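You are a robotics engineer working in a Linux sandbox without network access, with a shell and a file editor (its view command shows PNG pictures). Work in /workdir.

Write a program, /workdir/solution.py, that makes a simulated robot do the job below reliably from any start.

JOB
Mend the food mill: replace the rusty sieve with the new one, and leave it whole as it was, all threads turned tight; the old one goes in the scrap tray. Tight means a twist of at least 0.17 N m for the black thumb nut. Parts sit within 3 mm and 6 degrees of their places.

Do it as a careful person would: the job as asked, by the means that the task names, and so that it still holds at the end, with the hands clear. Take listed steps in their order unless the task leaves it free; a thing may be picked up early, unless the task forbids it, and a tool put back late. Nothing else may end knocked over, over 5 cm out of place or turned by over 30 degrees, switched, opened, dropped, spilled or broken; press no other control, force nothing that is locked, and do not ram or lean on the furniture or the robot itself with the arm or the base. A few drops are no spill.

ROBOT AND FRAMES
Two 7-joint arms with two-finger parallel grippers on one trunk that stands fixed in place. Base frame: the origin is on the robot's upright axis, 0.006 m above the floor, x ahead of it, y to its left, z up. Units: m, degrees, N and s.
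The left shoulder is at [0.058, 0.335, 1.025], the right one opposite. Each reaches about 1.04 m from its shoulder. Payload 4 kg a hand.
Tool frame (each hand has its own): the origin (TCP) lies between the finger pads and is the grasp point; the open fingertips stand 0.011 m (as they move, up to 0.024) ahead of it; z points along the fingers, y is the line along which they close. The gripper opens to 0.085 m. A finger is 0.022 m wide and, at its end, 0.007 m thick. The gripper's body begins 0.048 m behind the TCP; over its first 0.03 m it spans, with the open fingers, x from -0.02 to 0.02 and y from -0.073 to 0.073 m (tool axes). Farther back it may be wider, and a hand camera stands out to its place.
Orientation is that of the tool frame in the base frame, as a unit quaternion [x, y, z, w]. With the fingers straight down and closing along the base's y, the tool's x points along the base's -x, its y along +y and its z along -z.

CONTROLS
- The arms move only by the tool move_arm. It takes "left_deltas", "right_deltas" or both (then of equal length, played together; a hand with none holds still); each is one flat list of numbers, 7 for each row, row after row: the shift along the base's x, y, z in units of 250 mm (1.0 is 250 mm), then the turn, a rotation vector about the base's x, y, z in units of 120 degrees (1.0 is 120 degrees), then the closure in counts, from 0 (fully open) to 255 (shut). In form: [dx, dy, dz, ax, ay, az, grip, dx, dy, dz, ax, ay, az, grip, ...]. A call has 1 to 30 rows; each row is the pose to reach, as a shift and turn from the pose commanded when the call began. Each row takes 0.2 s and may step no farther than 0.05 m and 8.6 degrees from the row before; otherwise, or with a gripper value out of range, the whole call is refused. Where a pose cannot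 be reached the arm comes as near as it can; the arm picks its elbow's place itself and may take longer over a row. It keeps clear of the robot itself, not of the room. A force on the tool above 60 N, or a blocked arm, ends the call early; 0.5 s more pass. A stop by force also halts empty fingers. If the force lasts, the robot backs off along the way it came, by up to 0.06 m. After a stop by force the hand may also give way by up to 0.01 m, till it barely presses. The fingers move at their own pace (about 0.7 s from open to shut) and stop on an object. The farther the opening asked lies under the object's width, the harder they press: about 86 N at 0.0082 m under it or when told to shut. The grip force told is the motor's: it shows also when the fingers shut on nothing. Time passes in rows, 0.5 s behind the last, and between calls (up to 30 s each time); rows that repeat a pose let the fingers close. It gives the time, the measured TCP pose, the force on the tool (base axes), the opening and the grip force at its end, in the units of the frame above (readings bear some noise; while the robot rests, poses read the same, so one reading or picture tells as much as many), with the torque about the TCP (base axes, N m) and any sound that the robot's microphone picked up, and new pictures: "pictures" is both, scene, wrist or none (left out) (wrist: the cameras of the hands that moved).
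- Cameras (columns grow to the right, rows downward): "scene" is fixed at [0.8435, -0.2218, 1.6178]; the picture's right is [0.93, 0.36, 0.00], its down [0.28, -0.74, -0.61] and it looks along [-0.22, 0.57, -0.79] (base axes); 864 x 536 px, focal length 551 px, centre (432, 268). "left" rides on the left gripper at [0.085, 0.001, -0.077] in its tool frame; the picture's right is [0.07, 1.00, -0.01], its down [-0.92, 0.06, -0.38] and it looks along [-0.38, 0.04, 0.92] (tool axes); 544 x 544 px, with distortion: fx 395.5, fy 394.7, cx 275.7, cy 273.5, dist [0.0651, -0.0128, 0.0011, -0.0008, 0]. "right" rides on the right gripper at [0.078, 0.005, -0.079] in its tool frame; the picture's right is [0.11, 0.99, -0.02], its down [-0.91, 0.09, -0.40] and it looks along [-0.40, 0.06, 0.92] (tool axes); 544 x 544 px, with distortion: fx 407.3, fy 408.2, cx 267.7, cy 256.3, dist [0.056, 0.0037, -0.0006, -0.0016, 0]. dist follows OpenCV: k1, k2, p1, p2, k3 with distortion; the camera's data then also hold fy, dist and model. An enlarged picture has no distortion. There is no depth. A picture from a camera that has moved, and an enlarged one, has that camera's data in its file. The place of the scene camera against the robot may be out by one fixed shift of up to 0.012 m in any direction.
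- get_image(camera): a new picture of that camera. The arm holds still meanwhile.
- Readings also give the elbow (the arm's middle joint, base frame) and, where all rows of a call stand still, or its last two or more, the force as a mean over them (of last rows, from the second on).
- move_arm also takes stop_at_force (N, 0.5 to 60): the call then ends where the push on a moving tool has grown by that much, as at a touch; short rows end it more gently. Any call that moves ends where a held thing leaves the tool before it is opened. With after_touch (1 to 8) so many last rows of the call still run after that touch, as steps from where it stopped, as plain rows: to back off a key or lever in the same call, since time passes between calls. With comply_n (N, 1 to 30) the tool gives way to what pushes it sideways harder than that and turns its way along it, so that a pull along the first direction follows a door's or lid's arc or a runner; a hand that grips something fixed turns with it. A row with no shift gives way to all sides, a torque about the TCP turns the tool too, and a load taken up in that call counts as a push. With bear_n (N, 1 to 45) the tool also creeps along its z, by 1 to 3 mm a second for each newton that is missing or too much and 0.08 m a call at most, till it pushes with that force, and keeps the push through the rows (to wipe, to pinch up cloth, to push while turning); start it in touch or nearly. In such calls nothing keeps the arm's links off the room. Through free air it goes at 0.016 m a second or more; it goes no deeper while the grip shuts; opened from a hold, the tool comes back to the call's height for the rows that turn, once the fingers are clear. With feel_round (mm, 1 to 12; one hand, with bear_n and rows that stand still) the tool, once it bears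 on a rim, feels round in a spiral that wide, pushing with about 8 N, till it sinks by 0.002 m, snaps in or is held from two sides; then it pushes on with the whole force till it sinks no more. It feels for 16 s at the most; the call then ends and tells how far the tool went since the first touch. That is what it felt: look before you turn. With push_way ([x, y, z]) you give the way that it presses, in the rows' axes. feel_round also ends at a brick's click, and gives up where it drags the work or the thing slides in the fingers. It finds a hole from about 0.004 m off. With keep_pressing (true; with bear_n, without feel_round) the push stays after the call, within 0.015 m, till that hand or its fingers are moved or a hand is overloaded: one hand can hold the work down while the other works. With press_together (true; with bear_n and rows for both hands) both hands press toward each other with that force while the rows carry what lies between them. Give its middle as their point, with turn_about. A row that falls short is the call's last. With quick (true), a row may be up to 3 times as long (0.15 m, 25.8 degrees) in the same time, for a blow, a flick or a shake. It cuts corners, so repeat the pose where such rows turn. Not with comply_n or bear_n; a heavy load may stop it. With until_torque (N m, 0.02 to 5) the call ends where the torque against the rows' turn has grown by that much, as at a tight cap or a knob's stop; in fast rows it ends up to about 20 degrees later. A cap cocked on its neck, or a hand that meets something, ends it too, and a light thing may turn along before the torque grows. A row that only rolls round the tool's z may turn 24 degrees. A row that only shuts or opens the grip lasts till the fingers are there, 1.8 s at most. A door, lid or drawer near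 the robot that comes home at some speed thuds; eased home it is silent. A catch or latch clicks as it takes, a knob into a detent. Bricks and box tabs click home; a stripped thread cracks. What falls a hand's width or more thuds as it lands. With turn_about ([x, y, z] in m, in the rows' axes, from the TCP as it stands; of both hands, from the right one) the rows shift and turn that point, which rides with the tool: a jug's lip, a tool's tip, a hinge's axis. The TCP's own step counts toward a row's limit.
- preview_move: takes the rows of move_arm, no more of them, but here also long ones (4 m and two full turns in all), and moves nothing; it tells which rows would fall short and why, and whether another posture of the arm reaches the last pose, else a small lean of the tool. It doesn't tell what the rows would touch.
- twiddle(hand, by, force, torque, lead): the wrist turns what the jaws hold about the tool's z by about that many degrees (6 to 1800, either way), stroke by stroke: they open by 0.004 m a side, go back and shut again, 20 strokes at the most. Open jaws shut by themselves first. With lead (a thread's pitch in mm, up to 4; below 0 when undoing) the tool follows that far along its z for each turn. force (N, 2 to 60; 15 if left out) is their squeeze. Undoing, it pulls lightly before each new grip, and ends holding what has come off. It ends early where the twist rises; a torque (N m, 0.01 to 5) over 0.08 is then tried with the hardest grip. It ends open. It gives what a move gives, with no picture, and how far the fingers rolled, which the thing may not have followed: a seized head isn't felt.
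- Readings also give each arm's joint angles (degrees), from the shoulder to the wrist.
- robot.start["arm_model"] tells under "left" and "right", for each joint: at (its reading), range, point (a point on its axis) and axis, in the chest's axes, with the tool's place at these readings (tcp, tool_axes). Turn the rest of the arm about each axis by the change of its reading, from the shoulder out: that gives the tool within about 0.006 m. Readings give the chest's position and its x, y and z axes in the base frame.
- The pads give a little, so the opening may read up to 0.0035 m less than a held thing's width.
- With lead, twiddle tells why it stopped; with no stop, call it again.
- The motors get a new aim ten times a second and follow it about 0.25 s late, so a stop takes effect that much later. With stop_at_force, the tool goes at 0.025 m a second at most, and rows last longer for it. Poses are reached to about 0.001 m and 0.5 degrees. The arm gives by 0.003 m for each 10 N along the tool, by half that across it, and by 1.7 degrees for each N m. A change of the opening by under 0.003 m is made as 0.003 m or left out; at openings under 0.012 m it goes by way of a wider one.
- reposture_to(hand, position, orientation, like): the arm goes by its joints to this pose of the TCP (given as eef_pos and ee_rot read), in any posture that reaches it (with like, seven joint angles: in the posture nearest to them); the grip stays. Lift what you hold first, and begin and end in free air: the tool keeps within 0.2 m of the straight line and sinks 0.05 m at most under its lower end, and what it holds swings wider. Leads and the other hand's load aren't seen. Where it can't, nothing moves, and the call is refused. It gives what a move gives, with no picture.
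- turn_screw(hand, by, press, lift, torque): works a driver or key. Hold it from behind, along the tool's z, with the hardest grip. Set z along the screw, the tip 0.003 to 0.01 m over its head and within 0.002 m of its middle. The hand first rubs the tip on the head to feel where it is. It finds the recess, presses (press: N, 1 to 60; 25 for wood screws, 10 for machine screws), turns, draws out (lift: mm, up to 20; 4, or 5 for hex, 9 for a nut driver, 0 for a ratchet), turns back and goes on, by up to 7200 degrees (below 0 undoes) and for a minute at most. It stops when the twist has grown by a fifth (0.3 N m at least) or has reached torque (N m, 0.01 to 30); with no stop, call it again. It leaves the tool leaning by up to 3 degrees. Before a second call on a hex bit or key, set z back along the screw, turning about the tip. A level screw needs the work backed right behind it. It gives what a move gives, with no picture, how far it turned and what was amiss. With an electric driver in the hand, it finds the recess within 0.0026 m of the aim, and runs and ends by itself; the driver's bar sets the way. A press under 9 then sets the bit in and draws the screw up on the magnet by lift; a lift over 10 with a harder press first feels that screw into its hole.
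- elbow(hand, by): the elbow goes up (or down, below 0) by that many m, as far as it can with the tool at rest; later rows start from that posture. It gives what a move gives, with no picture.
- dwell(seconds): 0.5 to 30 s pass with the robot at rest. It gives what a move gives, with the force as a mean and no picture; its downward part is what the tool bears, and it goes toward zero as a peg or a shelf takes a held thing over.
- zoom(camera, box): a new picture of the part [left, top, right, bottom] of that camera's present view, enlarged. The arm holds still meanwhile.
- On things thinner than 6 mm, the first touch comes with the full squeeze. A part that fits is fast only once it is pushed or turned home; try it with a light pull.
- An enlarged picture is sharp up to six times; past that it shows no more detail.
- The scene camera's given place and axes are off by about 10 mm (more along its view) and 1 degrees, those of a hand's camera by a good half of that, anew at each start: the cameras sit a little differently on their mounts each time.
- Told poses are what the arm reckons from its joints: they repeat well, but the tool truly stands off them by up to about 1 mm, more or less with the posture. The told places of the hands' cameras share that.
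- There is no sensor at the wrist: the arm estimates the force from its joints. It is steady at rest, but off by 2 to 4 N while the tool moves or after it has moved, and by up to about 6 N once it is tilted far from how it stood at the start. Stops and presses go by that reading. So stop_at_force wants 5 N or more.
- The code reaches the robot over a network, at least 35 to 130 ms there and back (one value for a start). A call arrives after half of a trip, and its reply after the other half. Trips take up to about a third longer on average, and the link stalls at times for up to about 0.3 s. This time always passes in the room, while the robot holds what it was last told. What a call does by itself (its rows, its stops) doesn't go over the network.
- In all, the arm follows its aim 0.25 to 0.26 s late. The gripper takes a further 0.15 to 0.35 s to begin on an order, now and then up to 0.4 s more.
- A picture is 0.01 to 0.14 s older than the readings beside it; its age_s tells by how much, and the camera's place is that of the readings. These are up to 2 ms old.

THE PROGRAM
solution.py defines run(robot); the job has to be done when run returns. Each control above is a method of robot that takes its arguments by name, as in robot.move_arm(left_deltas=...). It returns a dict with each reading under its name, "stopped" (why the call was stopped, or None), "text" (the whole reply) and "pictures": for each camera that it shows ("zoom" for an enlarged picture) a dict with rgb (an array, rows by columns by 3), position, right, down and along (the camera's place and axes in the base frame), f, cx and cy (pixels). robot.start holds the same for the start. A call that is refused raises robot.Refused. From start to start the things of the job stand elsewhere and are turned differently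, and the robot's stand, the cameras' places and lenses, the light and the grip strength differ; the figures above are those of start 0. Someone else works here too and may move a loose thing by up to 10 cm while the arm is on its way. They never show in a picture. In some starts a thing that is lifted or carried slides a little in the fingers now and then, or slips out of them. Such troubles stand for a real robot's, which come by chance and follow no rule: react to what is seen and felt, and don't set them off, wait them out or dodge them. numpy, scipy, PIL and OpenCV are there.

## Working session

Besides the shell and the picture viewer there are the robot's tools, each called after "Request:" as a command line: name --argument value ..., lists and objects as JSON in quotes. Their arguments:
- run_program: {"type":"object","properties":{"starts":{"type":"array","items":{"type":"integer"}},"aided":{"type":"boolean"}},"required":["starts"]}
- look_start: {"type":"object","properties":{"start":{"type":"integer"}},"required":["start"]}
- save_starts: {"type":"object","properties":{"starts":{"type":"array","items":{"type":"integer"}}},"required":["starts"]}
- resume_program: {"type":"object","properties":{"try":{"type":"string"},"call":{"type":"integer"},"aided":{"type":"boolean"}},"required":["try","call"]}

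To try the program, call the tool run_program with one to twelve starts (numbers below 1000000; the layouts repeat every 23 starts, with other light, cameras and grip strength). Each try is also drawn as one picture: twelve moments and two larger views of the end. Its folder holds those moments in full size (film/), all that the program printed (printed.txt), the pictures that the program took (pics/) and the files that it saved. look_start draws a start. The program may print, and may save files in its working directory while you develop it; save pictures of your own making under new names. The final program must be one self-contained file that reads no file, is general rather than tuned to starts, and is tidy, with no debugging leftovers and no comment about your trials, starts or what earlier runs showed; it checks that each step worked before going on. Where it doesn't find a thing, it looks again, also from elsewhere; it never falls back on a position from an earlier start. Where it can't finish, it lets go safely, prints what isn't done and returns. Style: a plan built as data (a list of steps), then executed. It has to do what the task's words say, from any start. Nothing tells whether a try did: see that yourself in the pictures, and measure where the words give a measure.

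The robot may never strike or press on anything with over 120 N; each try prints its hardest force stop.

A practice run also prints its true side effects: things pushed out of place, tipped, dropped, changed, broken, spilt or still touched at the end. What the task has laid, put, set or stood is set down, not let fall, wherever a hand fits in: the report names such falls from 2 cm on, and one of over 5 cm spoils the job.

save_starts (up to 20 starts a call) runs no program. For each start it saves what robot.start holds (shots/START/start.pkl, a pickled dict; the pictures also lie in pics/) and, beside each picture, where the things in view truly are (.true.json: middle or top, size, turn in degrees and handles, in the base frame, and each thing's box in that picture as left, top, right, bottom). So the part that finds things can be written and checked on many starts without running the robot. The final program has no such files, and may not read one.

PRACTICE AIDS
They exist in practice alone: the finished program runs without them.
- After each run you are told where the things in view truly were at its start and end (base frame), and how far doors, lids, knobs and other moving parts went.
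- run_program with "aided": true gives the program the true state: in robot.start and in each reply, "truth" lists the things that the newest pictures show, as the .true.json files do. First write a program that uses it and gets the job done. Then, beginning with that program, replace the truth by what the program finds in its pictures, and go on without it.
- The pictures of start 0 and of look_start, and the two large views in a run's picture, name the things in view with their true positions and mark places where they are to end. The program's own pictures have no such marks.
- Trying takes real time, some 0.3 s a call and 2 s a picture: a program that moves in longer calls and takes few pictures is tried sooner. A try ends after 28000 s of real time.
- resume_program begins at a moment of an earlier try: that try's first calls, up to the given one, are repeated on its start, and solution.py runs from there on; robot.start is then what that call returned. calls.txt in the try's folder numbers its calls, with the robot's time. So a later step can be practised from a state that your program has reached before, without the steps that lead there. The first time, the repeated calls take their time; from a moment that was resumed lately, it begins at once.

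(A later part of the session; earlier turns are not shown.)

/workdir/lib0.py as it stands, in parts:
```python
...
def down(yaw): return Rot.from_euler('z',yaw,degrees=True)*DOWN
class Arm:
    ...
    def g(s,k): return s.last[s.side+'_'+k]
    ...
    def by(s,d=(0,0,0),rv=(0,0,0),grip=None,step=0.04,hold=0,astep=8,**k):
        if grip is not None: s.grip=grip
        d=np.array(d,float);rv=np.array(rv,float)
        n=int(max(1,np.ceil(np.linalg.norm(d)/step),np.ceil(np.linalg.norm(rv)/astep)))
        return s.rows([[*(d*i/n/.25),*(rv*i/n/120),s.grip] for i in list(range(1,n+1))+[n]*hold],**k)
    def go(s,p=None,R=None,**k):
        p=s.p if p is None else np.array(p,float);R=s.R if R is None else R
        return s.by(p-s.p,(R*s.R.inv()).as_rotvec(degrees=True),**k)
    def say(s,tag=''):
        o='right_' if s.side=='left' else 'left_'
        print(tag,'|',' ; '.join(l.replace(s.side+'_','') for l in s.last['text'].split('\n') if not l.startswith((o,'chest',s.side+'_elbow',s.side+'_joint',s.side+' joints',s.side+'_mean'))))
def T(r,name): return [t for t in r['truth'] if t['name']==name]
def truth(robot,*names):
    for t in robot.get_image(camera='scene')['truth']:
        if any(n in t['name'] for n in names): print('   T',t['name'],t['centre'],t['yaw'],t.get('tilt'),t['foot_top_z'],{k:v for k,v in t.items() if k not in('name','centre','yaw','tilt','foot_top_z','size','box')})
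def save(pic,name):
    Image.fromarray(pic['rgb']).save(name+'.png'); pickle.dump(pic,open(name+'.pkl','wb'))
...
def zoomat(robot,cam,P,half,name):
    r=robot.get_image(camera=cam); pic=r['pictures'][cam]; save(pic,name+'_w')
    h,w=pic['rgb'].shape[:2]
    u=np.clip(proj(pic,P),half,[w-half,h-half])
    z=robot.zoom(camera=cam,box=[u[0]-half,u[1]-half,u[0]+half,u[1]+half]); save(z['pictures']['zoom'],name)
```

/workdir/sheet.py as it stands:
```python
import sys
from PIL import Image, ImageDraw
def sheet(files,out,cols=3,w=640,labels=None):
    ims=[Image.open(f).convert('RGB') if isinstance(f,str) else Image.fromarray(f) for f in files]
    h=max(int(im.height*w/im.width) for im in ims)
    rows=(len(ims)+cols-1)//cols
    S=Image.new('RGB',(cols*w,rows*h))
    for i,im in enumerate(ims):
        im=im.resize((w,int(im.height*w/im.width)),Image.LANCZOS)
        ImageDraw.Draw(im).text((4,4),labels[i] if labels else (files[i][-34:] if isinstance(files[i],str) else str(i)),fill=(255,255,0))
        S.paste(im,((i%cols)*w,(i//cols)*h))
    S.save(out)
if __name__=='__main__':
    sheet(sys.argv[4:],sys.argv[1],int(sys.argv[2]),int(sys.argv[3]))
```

```bash
cd /workdir; d=$(ls -d runs/* | tail -1); head -5 $d/printed.txt; python3 - <<'E'
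from PIL import Image
for i in (0,1): Image.open(f'runs/004_start22/leafz{i}.png').rotate(180).save(f'v/l{i}.png')
E
python3 sheet.py v/a.jpg 3 544 v/l1.png v/l0.png $d/g1.png $d/g2_w.png $d/g2.png $d/mill.png
```

```text
above | clock: 2.3 ; eef_pos: [0.5511, 0.5908, 0.9296] ; ee_rot: [0.469, 0.883, 0.001, 0.0] ; ft_force: [0.0, 1.0, -0.5] ; torque: [-0.12, 0.0, 0.04] ; width: 0.0413 ; grip_force: 0.0
above | clock: 3.3 ; eef_pos: [0.5517, 0.5906, 0.8648] ; ee_rot: [0.47, 0.883, -0.001, 0.0] ; ft_force: [-0.5, 0.2, 2.5] ; torque: [-0.01, -0.06, 0.03] ; width: 0.0413 ; grip_force: 0.0
at | clock: 5.3 ; eef_pos: [0.5502, 0.5902, 0.8314] ; ee_rot: [0.47, 0.883, -0.001, 0.0] ; ft_force: [-0.2, 1.6, 1.6] ; torque: [-0.14, -0.02, 0.06] ; width: 0.0413 ; grip_force: 0.0
gripped | clock: 7.5 ; eef_pos: [0.5513, 0.5903, 0.8317] ; ee_rot: [0.47, 0.883, -0.001, 0.0] ; ft_force: [0.4, 0.6, 1.7] ; torque: [-0.02, 0.09, 0.03] ; width: 0.0241 ; grip_force: 45.8
pull | clock: 9.0 ; eef_pos: [0.5513, 0.5904, 0.8328] ; ee_rot: [0.47, 0.883, 0.0, -0.001] ; ft_force: [2.0, 0.6, -1.3] ; torque: [-0.02, 0.33, 0.0] ; width: 0.0241 ; grip_force: 45.5
```

View /workdir/v/a.jpg

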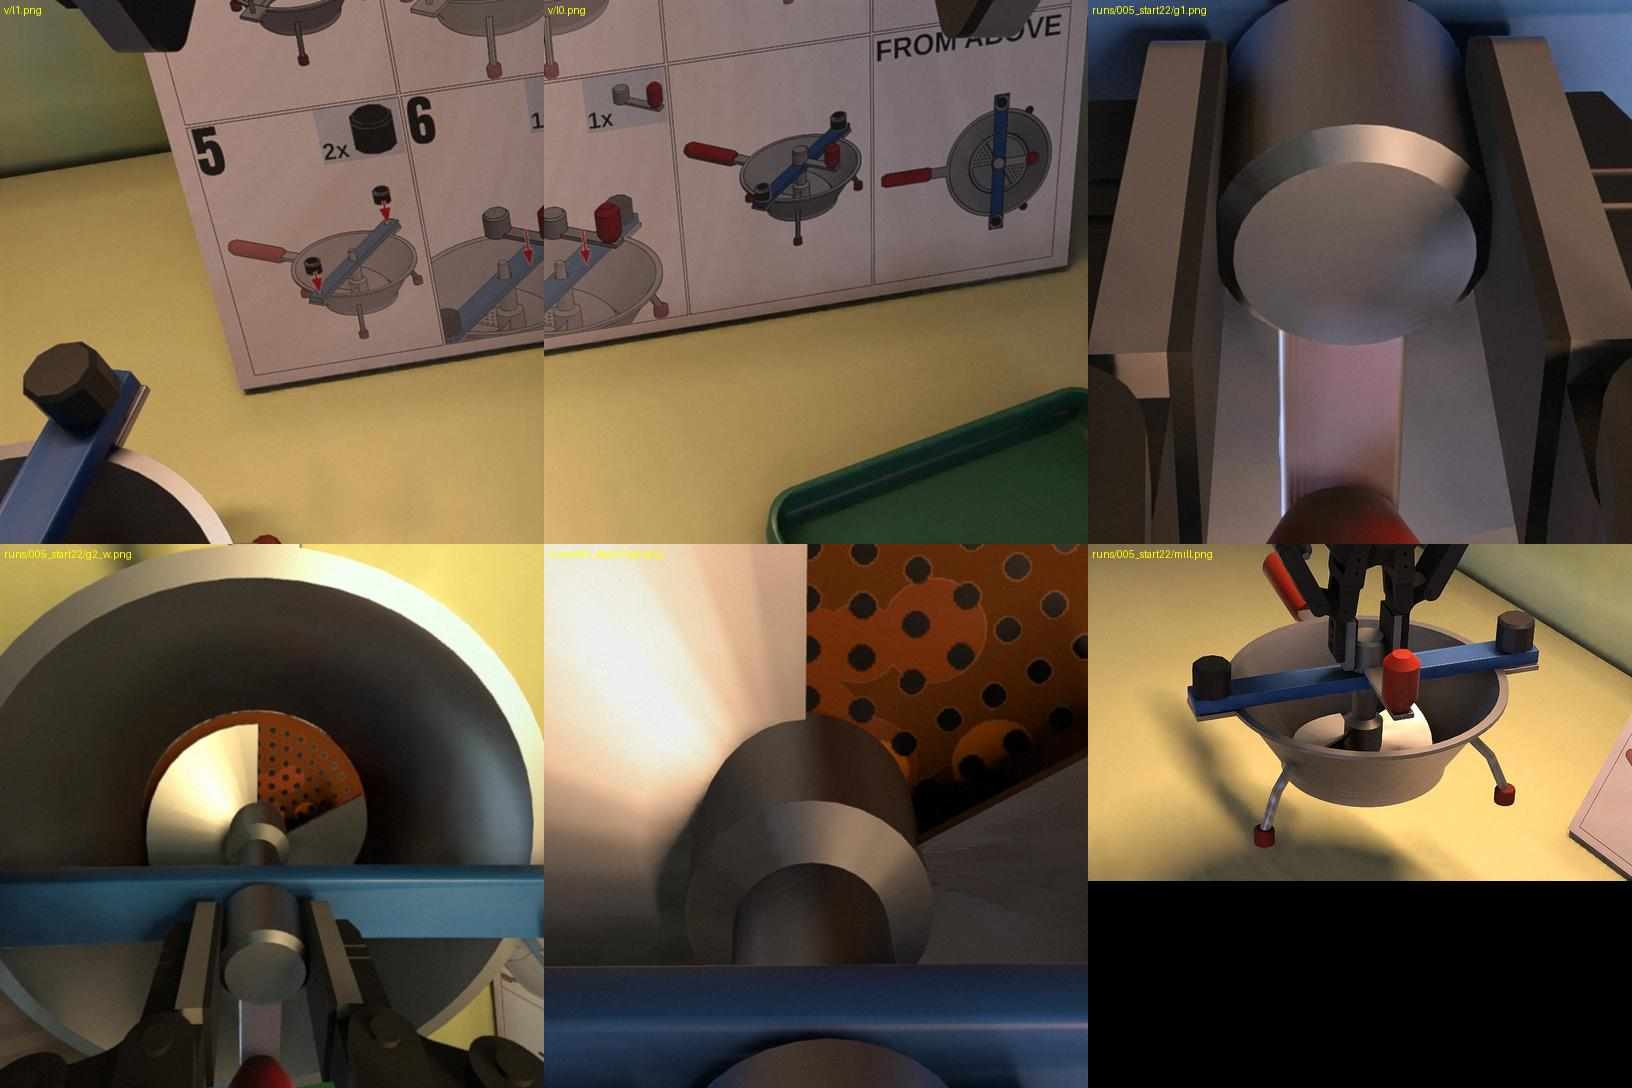

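```bash
cd /workdir; cat lib0.py > solution.py; cat >> solution.py <<'E'
def run(robot):
    st=robot.start
    a=Arm(robot,'left')
    yaw=-56
    cr=T(st,'mill crank')[0]; table=T(st,'new sieve')[0]['foot_top_z'][0]
    c=np.array([0.5513,0.5906,0])
    R=down(yaw)
    for i,n in enumerate(T(st,'black thumb nut')):
        p=np.array(n['centre']); z0=n['foot_top_z'][0]; p[2]=0
        a.go(p+Z*0.90,R,grip=130)
        a.go(p+Z*(z0+0.05),R)
        a.go(p+Z*(z0+0.027),R);a.say('at')
        a.last=robot.twiddle(hand='left',by=-1800,lead=-1.25,force=30);a.say('twiddle'); a.grip=200
        truth(robot,'nut','bowl')
        if a.g('grip_force')<3:
            a.last=robot.twiddle(hand='left',by=-1800,lead=-1.25,force=30);a.say('twiddle')
            truth(robot,'nut','bowl')
        a.by(Z*0.04);a.say('up')
        a.go(p+Z*0.88,R)
        zoomat(robot,'left',p+Z*0.81,50,'stud%d'%i)
        park=np.array([0.36+0.05*i,0.62+0.05*i,0])
        a.go(park+Z*0.88,R)
        a.go(park+Z*(table+0.04),R)
        a.by(-Z*0.025,stop_at_force=6);a.say('down')
        a.by(grip=130);a.by(Z*0.16)
        truth(robot,'nut')
    z0=cr['foot_top_z'][0]
    a.go(c+Z*0.9,R)
    a.go(c+Z*(z0+0.06),R)
    a.go(c+Z*(z0+0.028),R);a.say('at')
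    a.by(grip=200,hold=1);a.say('gripped')
    for i in range(4):
        a.by(Z*0.008,hold=1);a.say('pull')
    a.by(Z*0.06,hold=2);a.say('up')
    zoomat(robot,'left',c+Z*0.75,70,'g2')
    truth(robot,'mill','sieve')
    z=robot.zoom(camera='scene',box=[385,130,555,280]); save(z['pictures']['zoom'],'mill')
E
```

```text
(no output)
```

Request:
run_program --starts '[22]' --aided true

```text
start 22: the program ran to its end; ended at 345 s after 47 calls; force stops 0; side effects: fm crank is still touched; fm nut0 was turned back after it was tightened; picture: runs/006_start22/film.png
truly, at the start (base frame, m): food mill bowl middle [0.519, 0.638, 0.763], turned -56.0 degrees; new sieve middle [0.608, 0.393, 0.725], turned -70.0 degrees; mill paddle middle [0.551, 0.59, 0.777], turned -56.0 degrees; blue mill bridge middle [0.551, 0.591, 0.797], turned -56.0 degrees; black thumb nut middle [0.465, 0.532, 0.812], turned -56.0 degrees; black thumb nut middle [0.638, 0.649, 0.814], turned 46.0 degrees; mill crank middle [0.568, 0.566, 0.825], turned -56.0 degrees; rusty sieve middle [0.551, 0.591, 0.745], turned -56.0 degrees; scrap top [0.807, 0.363, 0.717], turned -29.0 degrees; tablecloth clip middle [0.645, -0.016, 0.735], turned 51.0 degrees
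truly, at the end (base frame, m): food mill bowl middle [0.517, 0.637, 0.829], turned -55.0 degrees; new sieve middle [0.608, 0.393, 0.725], turned -70.0 degrees; mill paddle middle [0.551, 0.592, 0.869], turned -54.0 degrees; blue mill bridge middle [0.551, 0.592, 0.889], turned -58.0 degrees; black thumb nut middle [0.463, 0.538, 0.896], turned 48.0 degrees; black thumb nut middle [0.41, 0.671, 0.723], turned 44.0 degrees; mill crank middle [0.568, 0.568, 0.917], turned -54.0 degrees; rusty sieve middle [0.55, 0.589, 0.817], turned -55.0 degrees; scrap top [0.807, 0.363, 0.717], turned -29.0 degrees; leaflet middle [0.896, 0.619, 0.836], turned -40.0 degrees; scrap tray middle [0.807, 0.363, 0.724], turned -29.0 degrees; tablecloth clip middle [0.645, -0.016, 0.735], turned 51.0 degrees
 [0.467, 0.528, 0.817] 53.0 0 [0.807, 0.827] {}
   T black thumb nut [0.633, 0.655, 0.824] 124.0 1 [0.814, 0.834] {}
up | clock: 320.1 ; eef_pos: [0.6334, 0.6553, 0.8869] ; ee_rot: [-0.211, 0.978, -0.002, 0.001] ; ft_force: [2.9, 1.8, 0.2] ; torque: [-0.25, 0.44, 0.15] ; width: 0.0255 ; grip_force: 78.5
down | clock: 327.9 ; eef_pos: [0.4101, 0.6708, 0.7484] ; ee_rot: [0.469, 0.883, 0.0, -0.001] ; ft_force: [-1.0, -0.2, 1.1] ; torque: [0.04, -0.2, 0.06] ; width: 0.0252 ; grip_force: 78.6 ; stopped in row 1 (left hand): the force on the tool changed by as much as was asked; the commanded pose now lies on the row's line, as far along as the tool got
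   T black thumb nut [0.466, 0.531, 0.817] 52.0 0 [0.807, 0.827] {}
   T black thumb nut [0.41, 0.671, 0.723] 44.0 0 [0.713, 0.733] {}
at | clock: 336.3 ; eef_pos: [0.5509, 0.5906, 0.8322] ; ee_rot: [0.469, 0.883, 0.0, 0.0] ; ft_force: [-0.6, -0.6, 0.9] ; torque: [0.11, -0.22, 0.01] ; width: 0.042 ; grip_force: 0.0
gripped | clock: 338.4 ; eef_pos: [0.551, 0.5905, 0.8323] ; ee_rot: [0.47, 0.883, 0.0, 0.0] ; ft_force: [-0.7, -1.0, 1.2] ; torque: [0.15, -0.22, 0.01] ; width: 0.0241 ; grip_force: 46.1
pull | clock: 339.4 ; eef_pos: [0.5507, 0.5905, 0.8402] ; ee_rot: [0.47, 0.883, 0.0, -0.001] ; ft_force: [1.0, -0.4, -3.8] ; torque: [0.08, 0.02, -0.01] ; width: 0.0241 ; grip_force: 45.5
pull | clock: 340.4 ; eef_pos: [0.5506, 0.5912, 0.8482] ; ee_rot: [0.469, 0.883, 0.001, -0.001] ; ft_force: [0.7, -0.7, -3.4] ; torque: [0.1, 0.02, -0.03] ; width: 0.0241 ; grip_force: 45.9
pull | clock: 341.4 ; eef_pos: [0.5504, 0.5907, 0.8549] ; ee_rot: [0.469, 0.883, 0.0, -0.001] ; ft_force: [0.4, 2.3, -7.0] ; torque: [-0.1, -0.02, 0.0] ; width: 0.0241 ; grip_force: 45.3
pull | clock: 342.4 ; eef_pos: [0.5511, 0.5914, 0.8644] ; ee_rot: [0.469, 0.883, -0.001, 0.001] ; ft_force: [0.3, 1.5, -7.9] ; torque: [-0.31, -0.13, -0.07] ; width: 0.0241 ; grip_force: 45.9
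up | clock: 343.8 ; eef_pos: [0.5513, 0.5907, 0.9244] ; ee_rot: [0.469, 0.883, -0.001, 0.001] ; ft_force: [1.0, 1.6, -6.6] ; torque: [-0.23, -0.07, -0.01] ; width: 0.0241 ; grip_force: 45.8
   T food mill bowl [0.517, 0.637, 0.829] -55.0 8 [0.753, 0.904] {}
   T new sieve [0.608, 0.393, 0.725] -70.0 0 [0.713, 0.737] {}
   T mill paddle [0.551, 0.592, 0.869] -54.0 0 [0.828, 0.91] {}
   T blue mill bridge [0.551, 0.592, 0.889] -58.0 8 [0.872, 0.907] {}
   T mill crank [0.568, 0.568, 0.917] -54.0 0 [0.896, 0.938] {}
   T rusty sieve [0.55, 0.589, 0.817] -55.0 8 [0.796, 0.839] {}
```

```bash
cd /workdir; d=$(ls -d runs/* | tail -1); head -24 $d/printed.txt; python3 sheet.py v/a.jpg 3 544 $d/stud0_w.png $d/stud0.png $d/stud1.png $d/g2_w.png $d/g2.png $d/mill.png
```

```text
at | clock: 4.0 ; eef_pos: [0.465, 0.5325, 0.8296] ; ee_rot: [0.469, 0.883, 0.0, 0.002] ; ft_force: [0.2, 0.2, 1.9] ; torque: [0.04, -0.04, 0.03] ; width: 0.0413 ; grip_force: 0.0
twiddle | clock: 81.5 ; eef_pos: [0.4624, 0.5322, 0.8331] ; ee_rot: [-0.457, 0.889, 0.003, 0.001] ; ft_force: [-0.4, 0.5, 1.0] ; torque: [-0.11, -0.07, 0.07] ; width: 0.0381 ; grip_force: 0.1 ; fingers rolled: -830.0 ; strokes: 6
   T food mill bowl [0.519, 0.638, 0.763] -56.0 0 [0.713, 0.812] {}
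   T black thumb nut [0.463, 0.532, 0.815] 54.0 0 [0.805, 0.825] {}
   T black thumb nut [0.637, 0.648, 0.814] 46.0 0 [0.804, 0.824] {}
twiddle | clock: 156.7 ; eef_pos: [0.4615, 0.5283, 0.8359] ; ee_rot: [-0.459, 0.888, -0.001, 0.004] ; ft_force: [0.3, 0.3, -1.1] ; torque: [-0.08, 0.01, 0.08] ; width: 0.0381 ; grip_force: 0.1 ; fingers rolled: -720.0 ; strokes: 5
   T food mill bowl [0.511, 0.636, 0.763] -53.0 0 [0.713, 0.812] {}
   T black thumb nut [0.462, 0.528, 0.817] 52.0 0 [0.807, 0.827] {}
   T black thumb nut [0.629, 0.654, 0.814] 49.0 0 [0.804, 0.824] {}
up | clock: 158.1 ; eef_pos: [0.4612, 0.5288, 0.8763] ; ee_rot: [-0.46, 0.888, -0.001, 0.004] ; ft_force: [2.1, -1.2, -1.5] ; torque: [0.2, 0.24, 0.06] ; width: 0.0178 ; grip_force: 0.0
down | clock: 166.7 ; eef_pos: [0.3602, 0.6195, 0.7372] ; ee_rot: [0.471, 0.882, 0.0, -0.001] ; ft_force: [0.8, -0.4, 2.6] ; torque: [-0.11, -0.03, 0.2] ; width: 0.0185 ; grip_force: 0.0 ; stopped in row 1 (left hand): the force on the tool changed by as much as was asked; the commanded pose now lies on the row's line, as far along as the tool got
   T black thumb nut [0.462, 0.528, 0.817] 52.0 0 [0.807, 0.827] {}
   T black thumb nut [0.629, 0.654, 0.814] 49.0 0 [0.804, 0.824] {}
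at | clock: 173.5 ; eef_pos: [0.6377, 0.6494, 0.8318] ; ee_rot: [0.469, 0.883, 0.001, 0.0] ; ft_force: [0.3, -0.5, 1.5] ; torque: [0.02, 0.04, 0.0] ; width: 0.042 ; grip_force: 0.1
twiddle | clock: 248.3 ; eef_pos: [0.6297, 0.6538, 0.8356] ; ee_rot: [-0.208, 0.978, 0.008, 0.004] ; ft_force: [1.1, 0.2, -0.5] ; torque: [-0.09, 0.05, 0.03] ; width: 0.0385 ; grip_force: 0.1 ; fingers rolled: -800.0 ; strokes: 5
   T food mill bowl [0.513, 0.637, 0.763] -53.0 0 [0.713, 0.812] {}
   T black thumb nut [0.464, 0.528, 0.817] 52.0 0 [0.807, 0.827] {}
   T black thumb nut [0.631, 0.654, 0.816] 127.0 0 [0.806, 0.826] {}
twiddle | clock: 319.2 ; eef_pos: [0.6334, 0.6557, 0.8471] ; ee_rot: [-0.211, 0.978, -0.001, 0.002] ; ft_force: [0.2, -0.5, 0.3] ; torque: [0.07, -0.04, -0.01] ; width: 0.0255 ; grip_force: 78.4 ; fingers rolled: -720.0 ; strokes: 5 ; stopped: it has come off its thread and is still held
   T food mill bowl [0.516, 0.637, 0.763] -53.0 0 [0.713, 0.812] {}
   T black thumb nut [0.467, 0.528, 0.817] 53.0 0 [0.807, 0.827] {}
   T black thumb nut [0.633, 0.655, 0.824] 124.0 1 [0.814, 0.834] {}
up | clock: 320.1 ; eef_pos: [0.6334, 0.6553, 0.8869] ; ee_rot: [-0.211, 0.978, -0.002, 0.001] ; ft_force: [2.9, 1.8, 0.2] ; torque: [-0.25, 0.44, 0.15] ; width: 0.0255 ; grip_force: 78.5
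down | clock: 327.9 ; eef_pos: [0.4101, 0.6708, 0.7484] ; ee_rot: [0.469, 0.883, 0.0, -0.001] ; ft_force: [-1.0, -0.2, 1.1] ; torque: [0.04, -0.2, 0.06] ; width: 0.0252 ; grip_force: 78.6 ; stopped in row 1 (left hand): the force on the tool changed by as much as was asked; the commanded pose now lies on the row's line, as far along as the tool got
```

View /workdir/v/a.jpg

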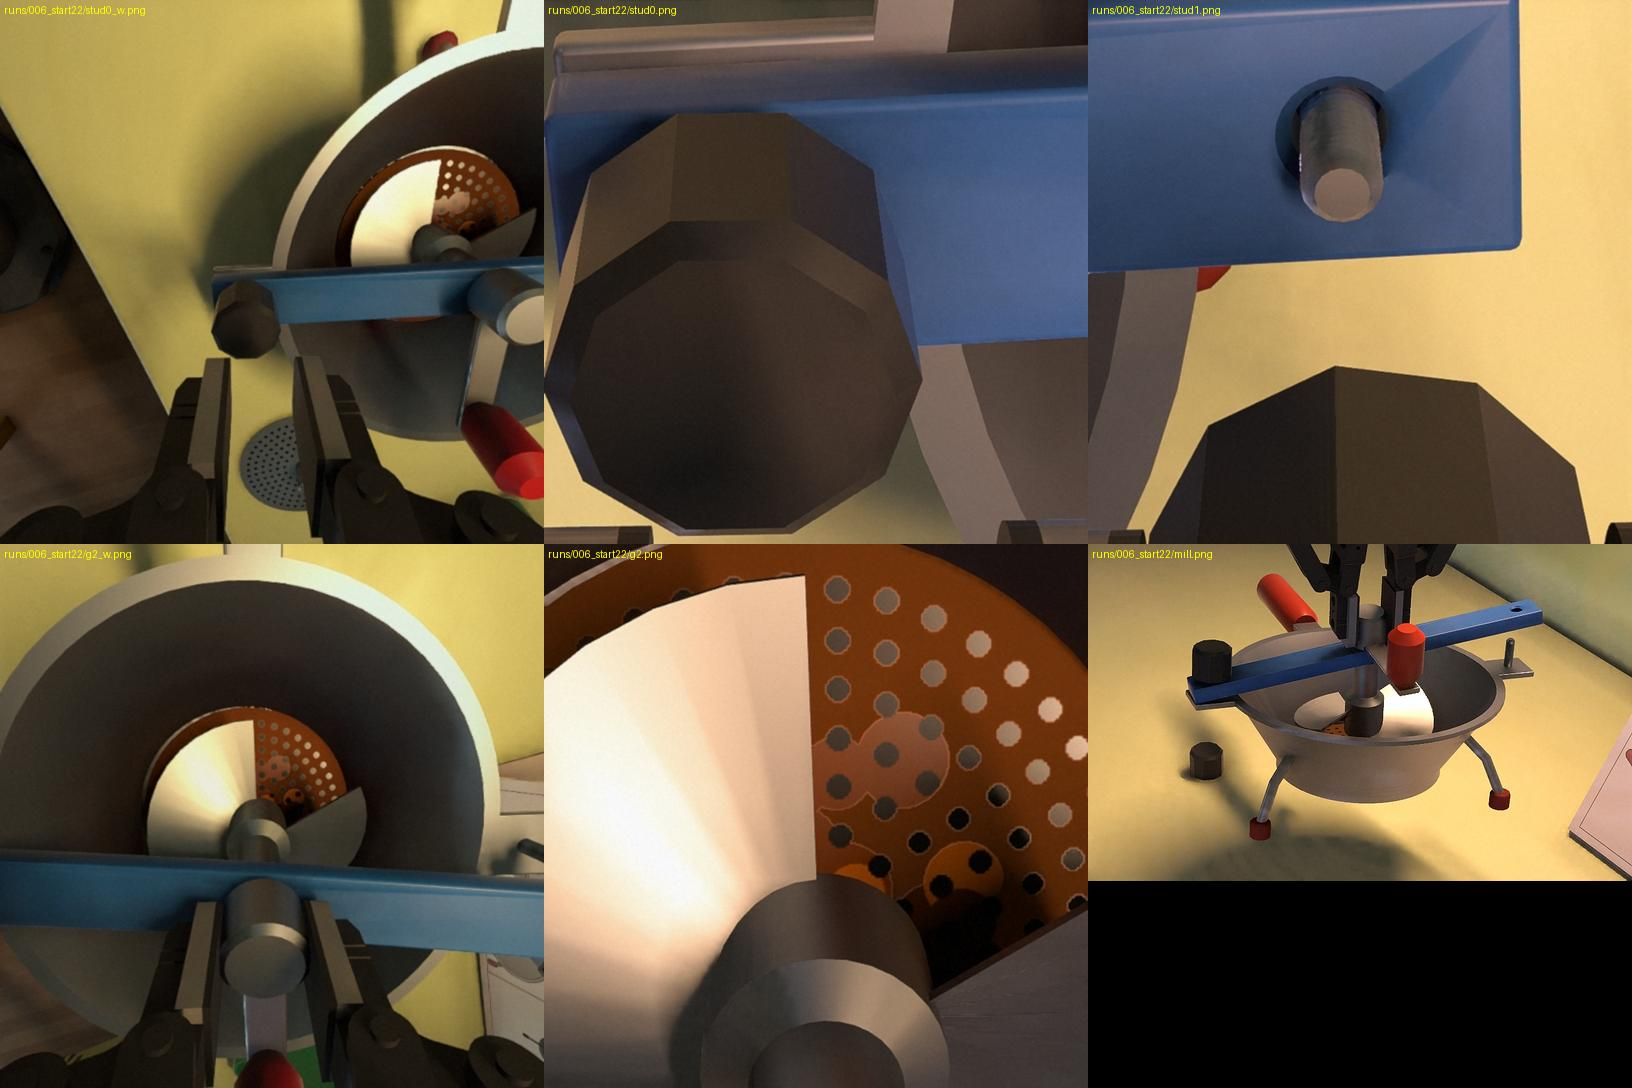

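```bash
cd /workdir; cat >> lib0.py <<'E'
def G(w): return float(np.clip(255*(1-w/0.085),0,255))
def roll(a,deg,dz,**k):
    ax=a.R.apply([0,0,1])
    return a.by(Z*dz,ax*deg,astep=k.pop('astep',23.5),**k)
def short(a,tag):
    print(tag,a.last['clock'],a.g('eef_pos'),'F',a.g('ft_force'),'Tz',a.g('torque')[2],'w',a.g('width'),a.g('grip_force'),'j7',a.g('joint angles')[6],(a.last['stopped'] or '')[:60],[ (k,v) for k,v in a.last.items() if 'sound' in k or 'heard' in k])
E
cat lib0.py > solution.py; cat >> solution.py <<'E'
def run(robot):
    st=robot.start
    a=Arm(robot,'left')
    yaw=-56
    cr=T(st,'mill crank')[0]; table=T(st,'new sieve')[0]['foot_top_z'][0]
    c=np.array([0.5513,0.5906,0])
    R=down(-10)
    for i in range(2):
        n=T(robot.get_image(camera='scene'),'black thumb nut')[i]
        p=np.array(n['centre']); z0=n['foot_top_z'][0]; p[2]=0
        a.go(p+Z*0.90,R,grip=130)
        a.go(p+Z*(z0+0.05),R)
        a.go(p+Z*(z0+0.027),R);short(a,'at'); print(a.last.keys())
        for k in range(8):
            roll(a,252,0,grip=G(0.036));short(a,'back')
            a.by(grip=G(0.02));short(a,'shut')
            try: roll(a,-252,0.00125*0.7)
            except robot.Refused as e: print(e); roll(a,-252,0.00125*0.7,astep=8.5)
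            short(a,'turn')
            a.by(Z*0.0012);short(a,' up');a.by(-Z*0.0012)
            if k>4: truth(robot,'nut')
            if k<7: a.by(grip=G(0.036))
        a.by(Z*0.04);short(a,'up')
        a.go(p+Z*0.88,R)
        park=np.array([0.34+0.05*i,0.66+0.05*i,0])
        a.go(park+Z*0.88,R)
        a.go(park+Z*(table+0.04),R)
        a.by(-Z*0.025,stop_at_force=6);short(a,'down')
        a.by(grip=130);a.by(Z*0.16)
        truth(robot,'nut','paddle')
E
```

```text
(no output)
```

Request:
run_program --starts '[22]' --aided true

```text
start 22: the program ran to its end; ended at 235 s after 124 calls; force stops 0; side effects: none; picture: runs/007_start22/film.png
truly, at the start (base frame, m): food mill bowl middle [0.519, 0.638, 0.763], turned -56.0 degrees; new sieve middle [0.608, 0.393, 0.725], turned -70.0 degrees; mill paddle middle [0.551, 0.59, 0.777], turned -56.0 degrees; blue mill bridge middle [0.551, 0.591, 0.797], turned -56.0 degrees; black thumb nut middle [0.465, 0.532, 0.812], turned -56.0 degrees; black thumb nut middle [0.638, 0.649, 0.814], turned 46.0 degrees; mill crank middle [0.568, 0.566, 0.825], turned -56.0 degrees; rusty sieve middle [0.551, 0.591, 0.745], turned -56.0 degrees; scrap top [0.807, 0.363, 0.717], turned -29.0 degrees; tablecloth clip middle [0.645, -0.016, 0.735], turned 51.0 degrees
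truly, at the end (base frame, m): food mill bowl middle [0.52, 0.637, 0.763], turned -55.0 degrees; new sieve middle [0.608, 0.393, 0.725], turned -70.0 degrees; mill paddle middle [0.553, 0.589, 0.777], turned -56.0 degrees; blue mill bridge middle [0.553, 0.59, 0.797], turned -56.0 degrees; black thumb nut middle [0.34, 0.66, 0.723], turned 165.0 degrees; black thumb nut middle [0.39, 0.71, 0.723], turned -99.0 degrees; mill crank middle [0.57, 0.564, 0.825], turned -56.0 degrees; rusty sieve middle [0.553, 0.589, 0.745], turned -55.0 degrees; scrap top [0.807, 0.363, 0.717], turned -29.0 degrees; tablecloth clip middle [0.645, -0.016, 0.735], turned 51.0 degrees
 0.8341] F [0.9, -0.4, 1.2] Tz -0.04 w 0.0255 45.0 j7 90.1  []
turn 167.9 [0.6383, 0.6502, 0.8346] F [0.5, -1.0, 1.4] Tz 0.12 w 0.0255 44.1 j7 -118.1  []
 up 168.9 [0.6379, 0.6496, 0.835] F [1.1, 0.0, 0.5] Tz 0.09 w 0.0255 44.3 j7 -118.4  []
back 175.4 [0.6375, 0.6493, 0.8342] F [0.2, 0.1, 0.0] Tz 0.06 w 0.0364 0.0 j7 90.7  []
shut 177.4 [0.6381, 0.6498, 0.8338] F [1.9, -1.5, 0.4] Tz 0.14 w 0.0255 45.7 j7 90.7  []
turn 181.8 [0.6378, 0.65, 0.835] F [-1.5, -0.3, 0.7] Tz 0.0 w 0.0255 44.6 j7 -117.8  []
 up 182.5 [0.6379, 0.65, 0.835] F [-1.6, 0.1, -0.4] Tz 0.0 w 0.0255 45.4 j7 -117.8  []
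back 189.0 [0.6375, 0.6496, 0.8348] F [0.9, -0.6, 1.8] Tz 0.07 w 0.0364 0.0 j7 90.8  []
shut 190.4 [0.6381, 0.6499, 0.8351] F [1.5, 0.4, -0.1] Tz 0.05 w 0.0255 45.6 j7 90.8  []
turn 194.8 [0.638, 0.6496, 0.8366] F [0.1, 2.4, 1.3] Tz 0.05 w 0.0255 45.3 j7 -118.1  []
 up 195.6 [0.6379, 0.6496, 0.837] F [0.1, 2.2, 0.1] Tz 0.05 w 0.0255 45.0 j7 -118.2  []
   T black thumb nut [0.34, 0.66, 0.723] 165.0 0 [0.713, 0.733] {}
   T black thumb nut [0.639, 0.648, 0.818] 119.0 2 [0.807, 0.828] {}
back 202.3 [0.6378, 0.6499, 0.8362] F [-0.1, 0.5, 0.8] Tz 0.1 w 0.0364 0.0 j7 90.4  []
shut 204.2 [0.6379, 0.6497, 0.8358] F [-0.5, 0.2, 0.5] Tz 0.13 w 0.0259 46.0 j7 90.0  []
turn 208.6 [0.6382, 0.6499, 0.8371] F [0.7, 0.5, 0.5] Tz 0.07 w 0.0259 46.4 j7 -117.3  []
 up 209.4 [0.6379, 0.6496, 0.8378] F [1.0, 0.1, 0.7] Tz 0.06 w 0.0259 45.8 j7 -117.1  []
   T black thumb nut [0.34, 0.66, 0.723] 165.0 0 [0.713, 0.733] {}
   T black thumb nut [0.639, 0.649, 0.818] 10.0 3 [0.807, 0.829] {}
back 216.1 [0.6378, 0.6497, 0.8368] F [0.4, -1.7, 0.2] Tz 0.1 w 0.0357 0.0 j7 91.4  []
shut 217.5 [0.638, 0.6498, 0.8368] F [0.7, -1.3, 1.0] Tz 0.07 w 0.0259 46.2 j7 91.4  []
turn 222.1 [0.6376, 0.6499, 0.838] F [0.1, 0.7, 0.6] Tz 0.14 w 0.0259 46.5 j7 -118.6  []
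 up 222.9 [0.6372, 0.6498, 0.8388] F [0.6, 0.3, 0.4] Tz 0.13 w 0.0259 45.9 j7 -118.7  []
   T black thumb nut [0.34, 0.66, 0.723] 165.0 0 [0.713, 0.733] {}
   T black thumb nut [0.638, 0.649, 0.818] -99.0 4 [0.807, 0.829] {}
up 224.7 [0.6374, 0.6497, 0.8778] F [0.6, 0.0, 0.6] Tz 0.02 w 0.0259 46.2 j7 -120.4  []
down 231.8 [0.3889, 0.7098, 0.7426] F [-0.5, -0.9, 1.5] Tz 0.04 w 0.0259 46.4 j7 -79.1 stopped in row 1 (left hand): the force on the tool changed  []
   T mill paddle [0.553, 0.589, 0.777] -56.0 0 [0.735, 0.818] {}
   T black thumb nut [0.34, 0.66, 0.723] 165.0 0 [0.713, 0.733] {}
   T black thumb nut [0.39, 0.71, 0.723] -99.0 0 [0.713, 0.733] {}
```

```bash
cd /workdir; d=$(ls -d runs/* | tail -1); head -52 $d/printed.txt
```

```text
at 3.3 [0.4662, 0.5324, 0.8289] F [0.1, -0.8, 3.1] Tz 0.06 w 0.0413 0.0 j7 -121.6  []
dict_keys(['stopped', 'text', 'clock', 'left_eef_pos', 'left_ee_rot', 'left_ft_force', 'left_torque', 'left_width', 'left_grip_force', 'left_joint angles', 'left_elbow', 'right_eef_pos', 'right_ee_rot', 'right_ft_force', 'right_torque', 'right_width', 'right_grip_force', 'right_joint angles', 'right_elbow', "left joints allow a turn about the tool's z of", 'chest position', 'chest axes', 'truth', 'pictures'])
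back 7.5 [0.4659, 0.5327, 0.8288] F [1.4, 0.3, 1.0] Tz 0.1 w 0.0364 0.0 j7 59.5  []
shut 8.9 [0.4647, 0.5321, 0.8292] F [-1.2, -0.3, 2.3] Tz 0.04 w 0.0255 45.3 j7 59.4  []
turn 12.7 [0.4645, 0.531, 0.8305] F [-5.7, -3.3, 0.5] Tz 0.06 w 0.0255 45.4 j7 -94.5  []
 up 13.5 [0.4647, 0.531, 0.8307] F [-4.8, -3.4, -0.3] Tz 0.04 w 0.0255 45.2 j7 -94.6  []
back 20.2 [0.4657, 0.5327, 0.8302] F [1.2, 1.3, 0.6] Tz 0.11 w 0.0367 0.1 j7 64.0  []
shut 21.6 [0.4654, 0.5317, 0.8299] F [0.8, 0.4, 2.1] Tz 0.07 w 0.0255 45.3 j7 63.7  []
turn 25.5 [0.4662, 0.5321, 0.8324] F [-3.6, -1.9, 0.5] Tz 0.03 w 0.0255 45.3 j7 -93.7  []
 up 26.3 [0.4663, 0.5322, 0.8326] F [-2.4, -1.5, 0.0] Tz 0.05 w 0.0255 45.2 j7 -93.8  []
back 32.5 [0.4654, 0.5324, 0.8315] F [-0.7, -1.4, 0.4] Tz 0.13 w 0.0364 0.0 j7 63.5  []
shut 33.9 [0.4651, 0.5323, 0.8314] F [-0.6, 1.0, 1.1] Tz 0.13 w 0.0255 45.2 j7 63.5  []
turn 37.7 [0.4657, 0.5316, 0.8332] F [-4.5, -2.5, 1.5] Tz 0.02 w 0.0255 45.6 j7 -95.2  []
 up 38.5 [0.4659, 0.5318, 0.8335] F [-3.4, -1.7, 0.6] Tz 0.0 w 0.0255 45.6 j7 -95.4  []
back 45.1 [0.4657, 0.5324, 0.8324] F [1.2, -1.1, 3.2] Tz 0.1 w 0.0364 0.1 j7 60.8  []
shut 46.5 [0.4653, 0.5319, 0.8319] F [-1.6, -2.0, 2.5] Tz 0.13 w 0.0255 45.6 j7 60.7  []
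turn 50.3 [0.4661, 0.532, 0.8353] F [-3.2, -3.4, 2.6] Tz 0.14 w 0.0255 45.6 j7 -94.9  []
 up 51.1 [0.4665, 0.5326, 0.8358] F [-3.6, -2.0, 1.2] Tz 0.17 w 0.0255 45.4 j7 -95.2  []
back 57.4 [0.4662, 0.5324, 0.8328] F [1.0, 0.2, 0.6] Tz 0.07 w 0.0357 0.1 j7 60.3  []
shut 58.6 [0.4651, 0.5323, 0.8326] F [-2.3, -1.0, 1.5] Tz 0.02 w 0.0259 46.3 j7 60.4  []
turn 62.6 [0.4667, 0.5316, 0.8356] F [-2.5, -3.8, 3.3] Tz 0.11 w 0.0255 45.3 j7 -94.7  []
 up 63.4 [0.4671, 0.5323, 0.8362] F [-1.1, -2.3, -0.7] Tz 0.1 w 0.0255 45.4 j7 -94.8  []
back 70.3 [0.4661, 0.5322, 0.8338] F [1.6, -0.5, 2.3] Tz 0.17 w 0.0364 0.0 j7 61.2  []
shut 72.1 [0.4653, 0.5319, 0.8337] F [0.6, -0.6, 1.7] Tz 0.13 w 0.0255 45.5 j7 61.2  []
turn 75.8 [0.4664, 0.532, 0.837] F [-2.7, -4.5, 3.9] Tz 0.03 w 0.0252 44.3 j7 -95.4  []
 up 76.6 [0.4666, 0.5324, 0.8375] F [-2.1, -4.4, 0.9] Tz 0.09 w 0.0252 44.0 j7 -95.5  []
   T black thumb nut [0.467, 0.532, 0.819] 24.0 1 [0.808, 0.829] {}
   T black thumb nut [0.639, 0.651, 0.813] 47.0 1 [0.803, 0.823] {}
back 83.4 [0.4661, 0.5322, 0.8349] F [-0.5, -0.4, 0.4] Tz 0.05 w 0.0364 0.0 j7 62.6  []
shut 85.6 [0.4656, 0.5325, 0.8338] F [-0.8, 1.5, 1.0] Tz 0.04 w 0.0259 45.8 j7 62.2  []
turn 89.4 [0.4665, 0.5315, 0.8378] F [-2.0, -2.8, 0.3] Tz 0.05 w 0.0255 44.8 j7 -95.3  []
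 up 90.3 [0.4664, 0.5313, 0.8375] F [1.8, -1.6, 0.4] Tz 0.04 w 0.0255 44.4 j7 -95.3  []
   T black thumb nut [0.466, 0.531, 0.819] -86.0 1 [0.809, 0.829] {}
   T black thumb nut [0.638, 0.65, 0.813] 47.0 1 [0.803, 0.823] {}
back 97.0 [0.4657, 0.5329, 0.8355] F [0.3, 0.6, 0.2] Tz 0.13 w 0.0364 0.0 j7 63.6  []
shut 98.4 [0.4643, 0.5314, 0.8352] F [-0.7, -0.7, 0.9] Tz 0.14 w 0.0259 46.3 j7 63.3  []
turn 102.2 [0.4663, 0.5309, 0.8372] F [-0.3, -2.6, 1.2] Tz 0.16 w 0.0259 45.4 j7 -93.9  []
 up 103.0 [0.466, 0.5309, 0.8378] F [0.9, -2.8, 1.1] Tz 0.11 w 0.0259 45.2 j7 -94.0  []
   T black thumb nut [0.467, 0.53, 0.819] 165.0 3 [0.808, 0.829] {}
   T black thumb nut [0.638, 0.65, 0.814] 47.0 0 [0.804, 0.824] {}
up 104.8 [0.4652, 0.5325, 0.8772] F [0.2, -0.3, -0.5] Tz 0.08 w 0.0259 45.3 j7 -97.2  []
down 110.2 [0.3405, 0.6595, 0.7413] F [1.0, -1.5, 0.9] Tz -0.08 w 0.0255 45.5 j7 -65.1 stopped in row 1 (left hand): the force on the tool changed  []
   T mill paddle [0.552, 0.589, 0.777] -55.0 0 [0.735, 0.818] {}
   T black thumb nut [0.34, 0.66, 0.723] 165.0 0 [0.713, 0.733] {}
   T black thumb nut [0.638, 0.65, 0.814] 47.0 0 [0.804, 0.824] {}
at 117.9 [0.6377, 0.6502, 0.8314] F [1.5, 0.0, 1.0] Tz 0.08 w 0.0416 0.0 j7 -116.9  []
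dict_keys(['stopped', 'text', 'clock', 'left_eef_pos', 'left_ee_rot', 'left_ft_force', 'left_torque', 'left_width', 'left_grip_force', 'left_joint angles', 'left_elbow', 'right_eef_pos', 'right_ee_rot', 'right_ft_force', 'right_torque', 'right_width', 'right_grip_force', 'right_joint angles', 'right_elbow', "left joints allow a turn about the tool's z of", 'chest position', 'chest axes', 'truth', 'pictures'])
back 122.3 [0.6376, 0.6499, 0.8309] F [-0.6, -1.8, -0.3] Tz 0.06 w 0.0364 0.1 j7 90.7  []
shut 123.7 [0.6376, 0.6496, 0.8307] F [-1.2, -0.7, -0.5] Tz 0.06 w 0.0255 45.0 j7 90.7  []
turn 128.2 [0.6372, 0.6495, 0.8321] F [-0.4, -1.0, -0.9] Tz 0.08 w 0.0255 45.8 j7 -118.7  []
 up 129.0 [0.6372, 0.6494, 0.8322] F [0.0, -1.4, -3.1] Tz 0.08 w 0.0255 45.7 j7 -118.6  []
back 135.5 [0.6377, 0.6497, 0.8322] F [0.8, 0.0, 1.2] Tz 0.0 w 0.0364 0.1 j7 90.6  []
```

```bash
cd /workdir; cat lib0.py > solution.py; cat >> solution.py <<'E'
def run(robot):
    a=Arm(robot,'left');a.grip=130
    c=np.array([0.5528,0.5895,0]);z0=0.804;table=0.713
    R=down(-56)
    a.go(c+Z*0.9,R)
    a.go(c+Z*(z0+0.06),R)
    a.go(c+Z*(z0+0.027),R);short(a,'at')
    a.by(grip=220);short(a,'gripped')
    for i in range(3):
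        a.by(Z*0.008);short(a,'pull')
    a.by(Z*0.055);short(a,'up')
    truth(robot,'mill','sieve')
    z=robot.zoom(camera='scene',box=[385,130,555,280]); save(z['pictures']['zoom'],'m1')
    park=np.array([0.62,0.80,0])
    a.go(park+Z*a.p[2],R,step=0.025)
    truth(robot,'bridge')
    a.go(park+Z*(z0+0.027-0.022+0.006),R);short(a,'low')
    zoomat(robot,'scene',park+Z*0.76,50,'m2')
    a.by(-Z*0.012,stop_at_force=6);short(a,'down')
    truth(robot,'paddle')
    a.by(grip=0);short(a,'open');truth(robot,'paddle')
    a.by(Z*0.12);a.say()
    truth(robot,'mill')
    zoomat(robot,'scene',park+Z*0.76,50,'m3')
    zoomat(robot,'left',park+Z*0.76,100,'m4')
    a.go(c+Z*0.93,R);a.go(c+Z*0.85,R)
    zoomat(robot,'left',c+Z*0.745,120,'m5')
    a.go(c+Z*0.88,R)
    for k in range(8):
        roll(a,45,0);print(a.last['clock'],a.g('joint angles'),a.g('elbow'),a.last["left joints allow a turn about the tool's z of"])
E
```

```text
(no output)
```

Request:
resume_program --try "007_start22" --call 124 --aided true

```text
start 22: the program ran to its end; ended at 274 s after 38 calls; force stops 0; side effects: fm crank was dropped, not set down; picture: runs/008_start22/film.png
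truly, at the start (base frame, m): food mill bowl middle [0.519, 0.638, 0.763], turned -56.0 degrees; new sieve middle [0.608, 0.393, 0.725], turned -70.0 degrees; mill paddle middle [0.551, 0.59, 0.777], turned -56.0 degrees; blue mill bridge middle [0.551, 0.591, 0.797], turned -56.0 degrees; black thumb nut middle [0.465, 0.532, 0.812], turned -56.0 degrees; black thumb nut middle [0.638, 0.649, 0.814], turned 46.0 degrees; mill crank middle [0.568, 0.566, 0.825], turned -56.0 degrees; rusty sieve middle [0.551, 0.591, 0.745], turned -56.0 degrees; scrap top [0.807, 0.363, 0.717], turned -29.0 degrees; tablecloth clip middle [0.645, -0.016, 0.735], turned 51.0 degrees
truly, at the end (base frame, m): food mill bowl middle [0.52, 0.637, 0.763], turned -55.0 degrees; new sieve middle [0.608, 0.393, 0.725], turned -70.0 degrees; mill paddle middle [0.547, 0.614, 0.795], turned -63.0 degrees; blue mill bridge middle [0.552, 0.595, 0.804], turned -75.0 degrees; black thumb nut middle [0.34, 0.66, 0.723], turned 165.0 degrees; black thumb nut middle [0.39, 0.71, 0.723], turned -99.0 degrees; mill crank middle [0.565, 0.561, 0.787], turned -63.0 degrees; rusty sieve middle [0.553, 0.591, 0.745], turned -55.0 degrees; scrap top [0.807, 0.363, 0.717], turned -29.0 degrees; leaflet middle [0.896, 0.619, 0.836], turned -40.0 degrees; scrap tray middle [0.807, 0.363, 0.724], turned -29.0 degrees; tablecloth clip middle [0.645, -0.016, 0.735], turned 51.0 degrees
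, -2.3] Tz 0.04 w 0.0241 78.9 j7 -70.0  []
pull 242.0 [0.5529, 0.5893, 0.8466] F [0.5, 0.3, -2.2] Tz 0.0 w 0.0241 78.9 j7 -70.3  []
pull 242.8 [0.5529, 0.5893, 0.855] F [-0.2, 1.4, -4.0] Tz -0.02 w 0.0241 78.6 j7 -70.2  []
up 244.0 [0.553, 0.5898, 0.9101] F [0.8, -0.9, -1.5] Tz 0.03 w 0.0241 79.2 j7 -72.7  []
   T food mill bowl [0.52, 0.637, 0.763] -55.0 0 [0.713, 0.812] {}
   T new sieve [0.608, 0.393, 0.725] -70.0 0 [0.713, 0.737] {}
   T mill paddle [0.553, 0.59, 0.856] -56.0 1 [0.814, 0.898] {}
   T blue mill bridge [0.553, 0.59, 0.875] -55.0 1 [0.869, 0.881] {}
   T mill crank [0.57, 0.565, 0.904] -56.0 1 [0.883, 0.925] {}
   T rusty sieve [0.552, 0.589, 0.745] -55.0 0 [0.733, 0.757] {}
   T blue mill bridge [0.552, 0.595, 0.804] -75.0 66 [0.792, 0.816] {}
low 248.4 [0.6191, 0.7992, 0.8145] F [-0.2, 0.5, 1.4] Tz 0.05 w 0.0115 0.0 j7 -83.1  []
down 250.5 [0.6197, 0.7994, 0.8029] F [0.9, 1.4, 2.0] Tz 0.04 w 0.0115 0.0 j7 -82.5  []
   T mill paddle [0.547, 0.614, 0.795] -63.0 66 [0.732, 0.858] {}
open 252.2 [0.6197, 0.7996, 0.8032] F [0.9, 1.5, 2.0] Tz 0.03 w 0.0851 0.1 j7 -82.6  []
   T mill paddle [0.547, 0.614, 0.795] -63.0 66 [0.732, 0.858] {}
 | clock: 255.2 ; eef_pos: [0.6177, 0.7983, 0.8329] ; ee_rot: [0.471, 0.882, 0.005, 0.0] ; ft_force: [1.2, 1.1, -0.3] ; torque: [-0.13, 0.13, -0.03] ; width: 0.0851 ; grip_force: 0.1 ; left hand out of reach, approached as far as the arm can: row 1 (row 1: joint 4 at its end (1 is at the shoulder); short by 0.011 m and 0.0 degrees)
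   T food mill bowl [0.52, 0.637, 0.763] -55.0 0 [0.713, 0.812] {}
   T mill paddle [0.547, 0.614, 0.795] -63.0 66 [0.732, 0.858] {}
   T blue mill bridge [0.552, 0.595, 0.804] -75.0 66 [0.792, 0.816] {}
   T mill crank [0.565, 0.561, 0.787] -63.0 66 [0.74, 0.834] {}
263.2 [-15.2, 42.9, 23.5, 76.8, -17.5, 64.0, -37.8] [0.3369, 0.4111, 1.3311] [260.0, -160.0]
265.1 [-33.6, 42.7, -10.8, 75.6, 8.3, 62.9, -12.3] [0.294, 0.492, 1.3351] [220.0, -200.0]
266.2 [-50.0, 50.2, -45.0, 74.6, 35.3, 69.8, 14.9] [0.2601, 0.5799, 1.298] [180.0, -250.0]
267.4 [-58.4, 63.9, -75.6, 74.3, 60.5, 84.6, 45.5] [0.2481, 0.6551, 1.215] [130.0, -290.0]
268.8 [-59.0, 68.4, -83.3, 74.3, 67.1, 90.0, 87.3] [0.2509, 0.6688, 1.1851] [90.0, -340.0]
270.1 [-59.1, 72.4, -89.8, 74.4, 72.6, 94.8, 130.3] [0.2549, 0.678, 1.1579] [40.0, -360.0]
272.3 [-58.9, 75.6, -95.2, 74.4, 76.9, 99.0, 174.0] [0.2588, 0.6841, 1.136] [0.0, -360.0]
274.3 [-56.7, 84.8, -110.7, 74.9, 89.8, 111.4, 175.3] [0.278, 0.6869, 1.0691] [0.0, -350.0]
```

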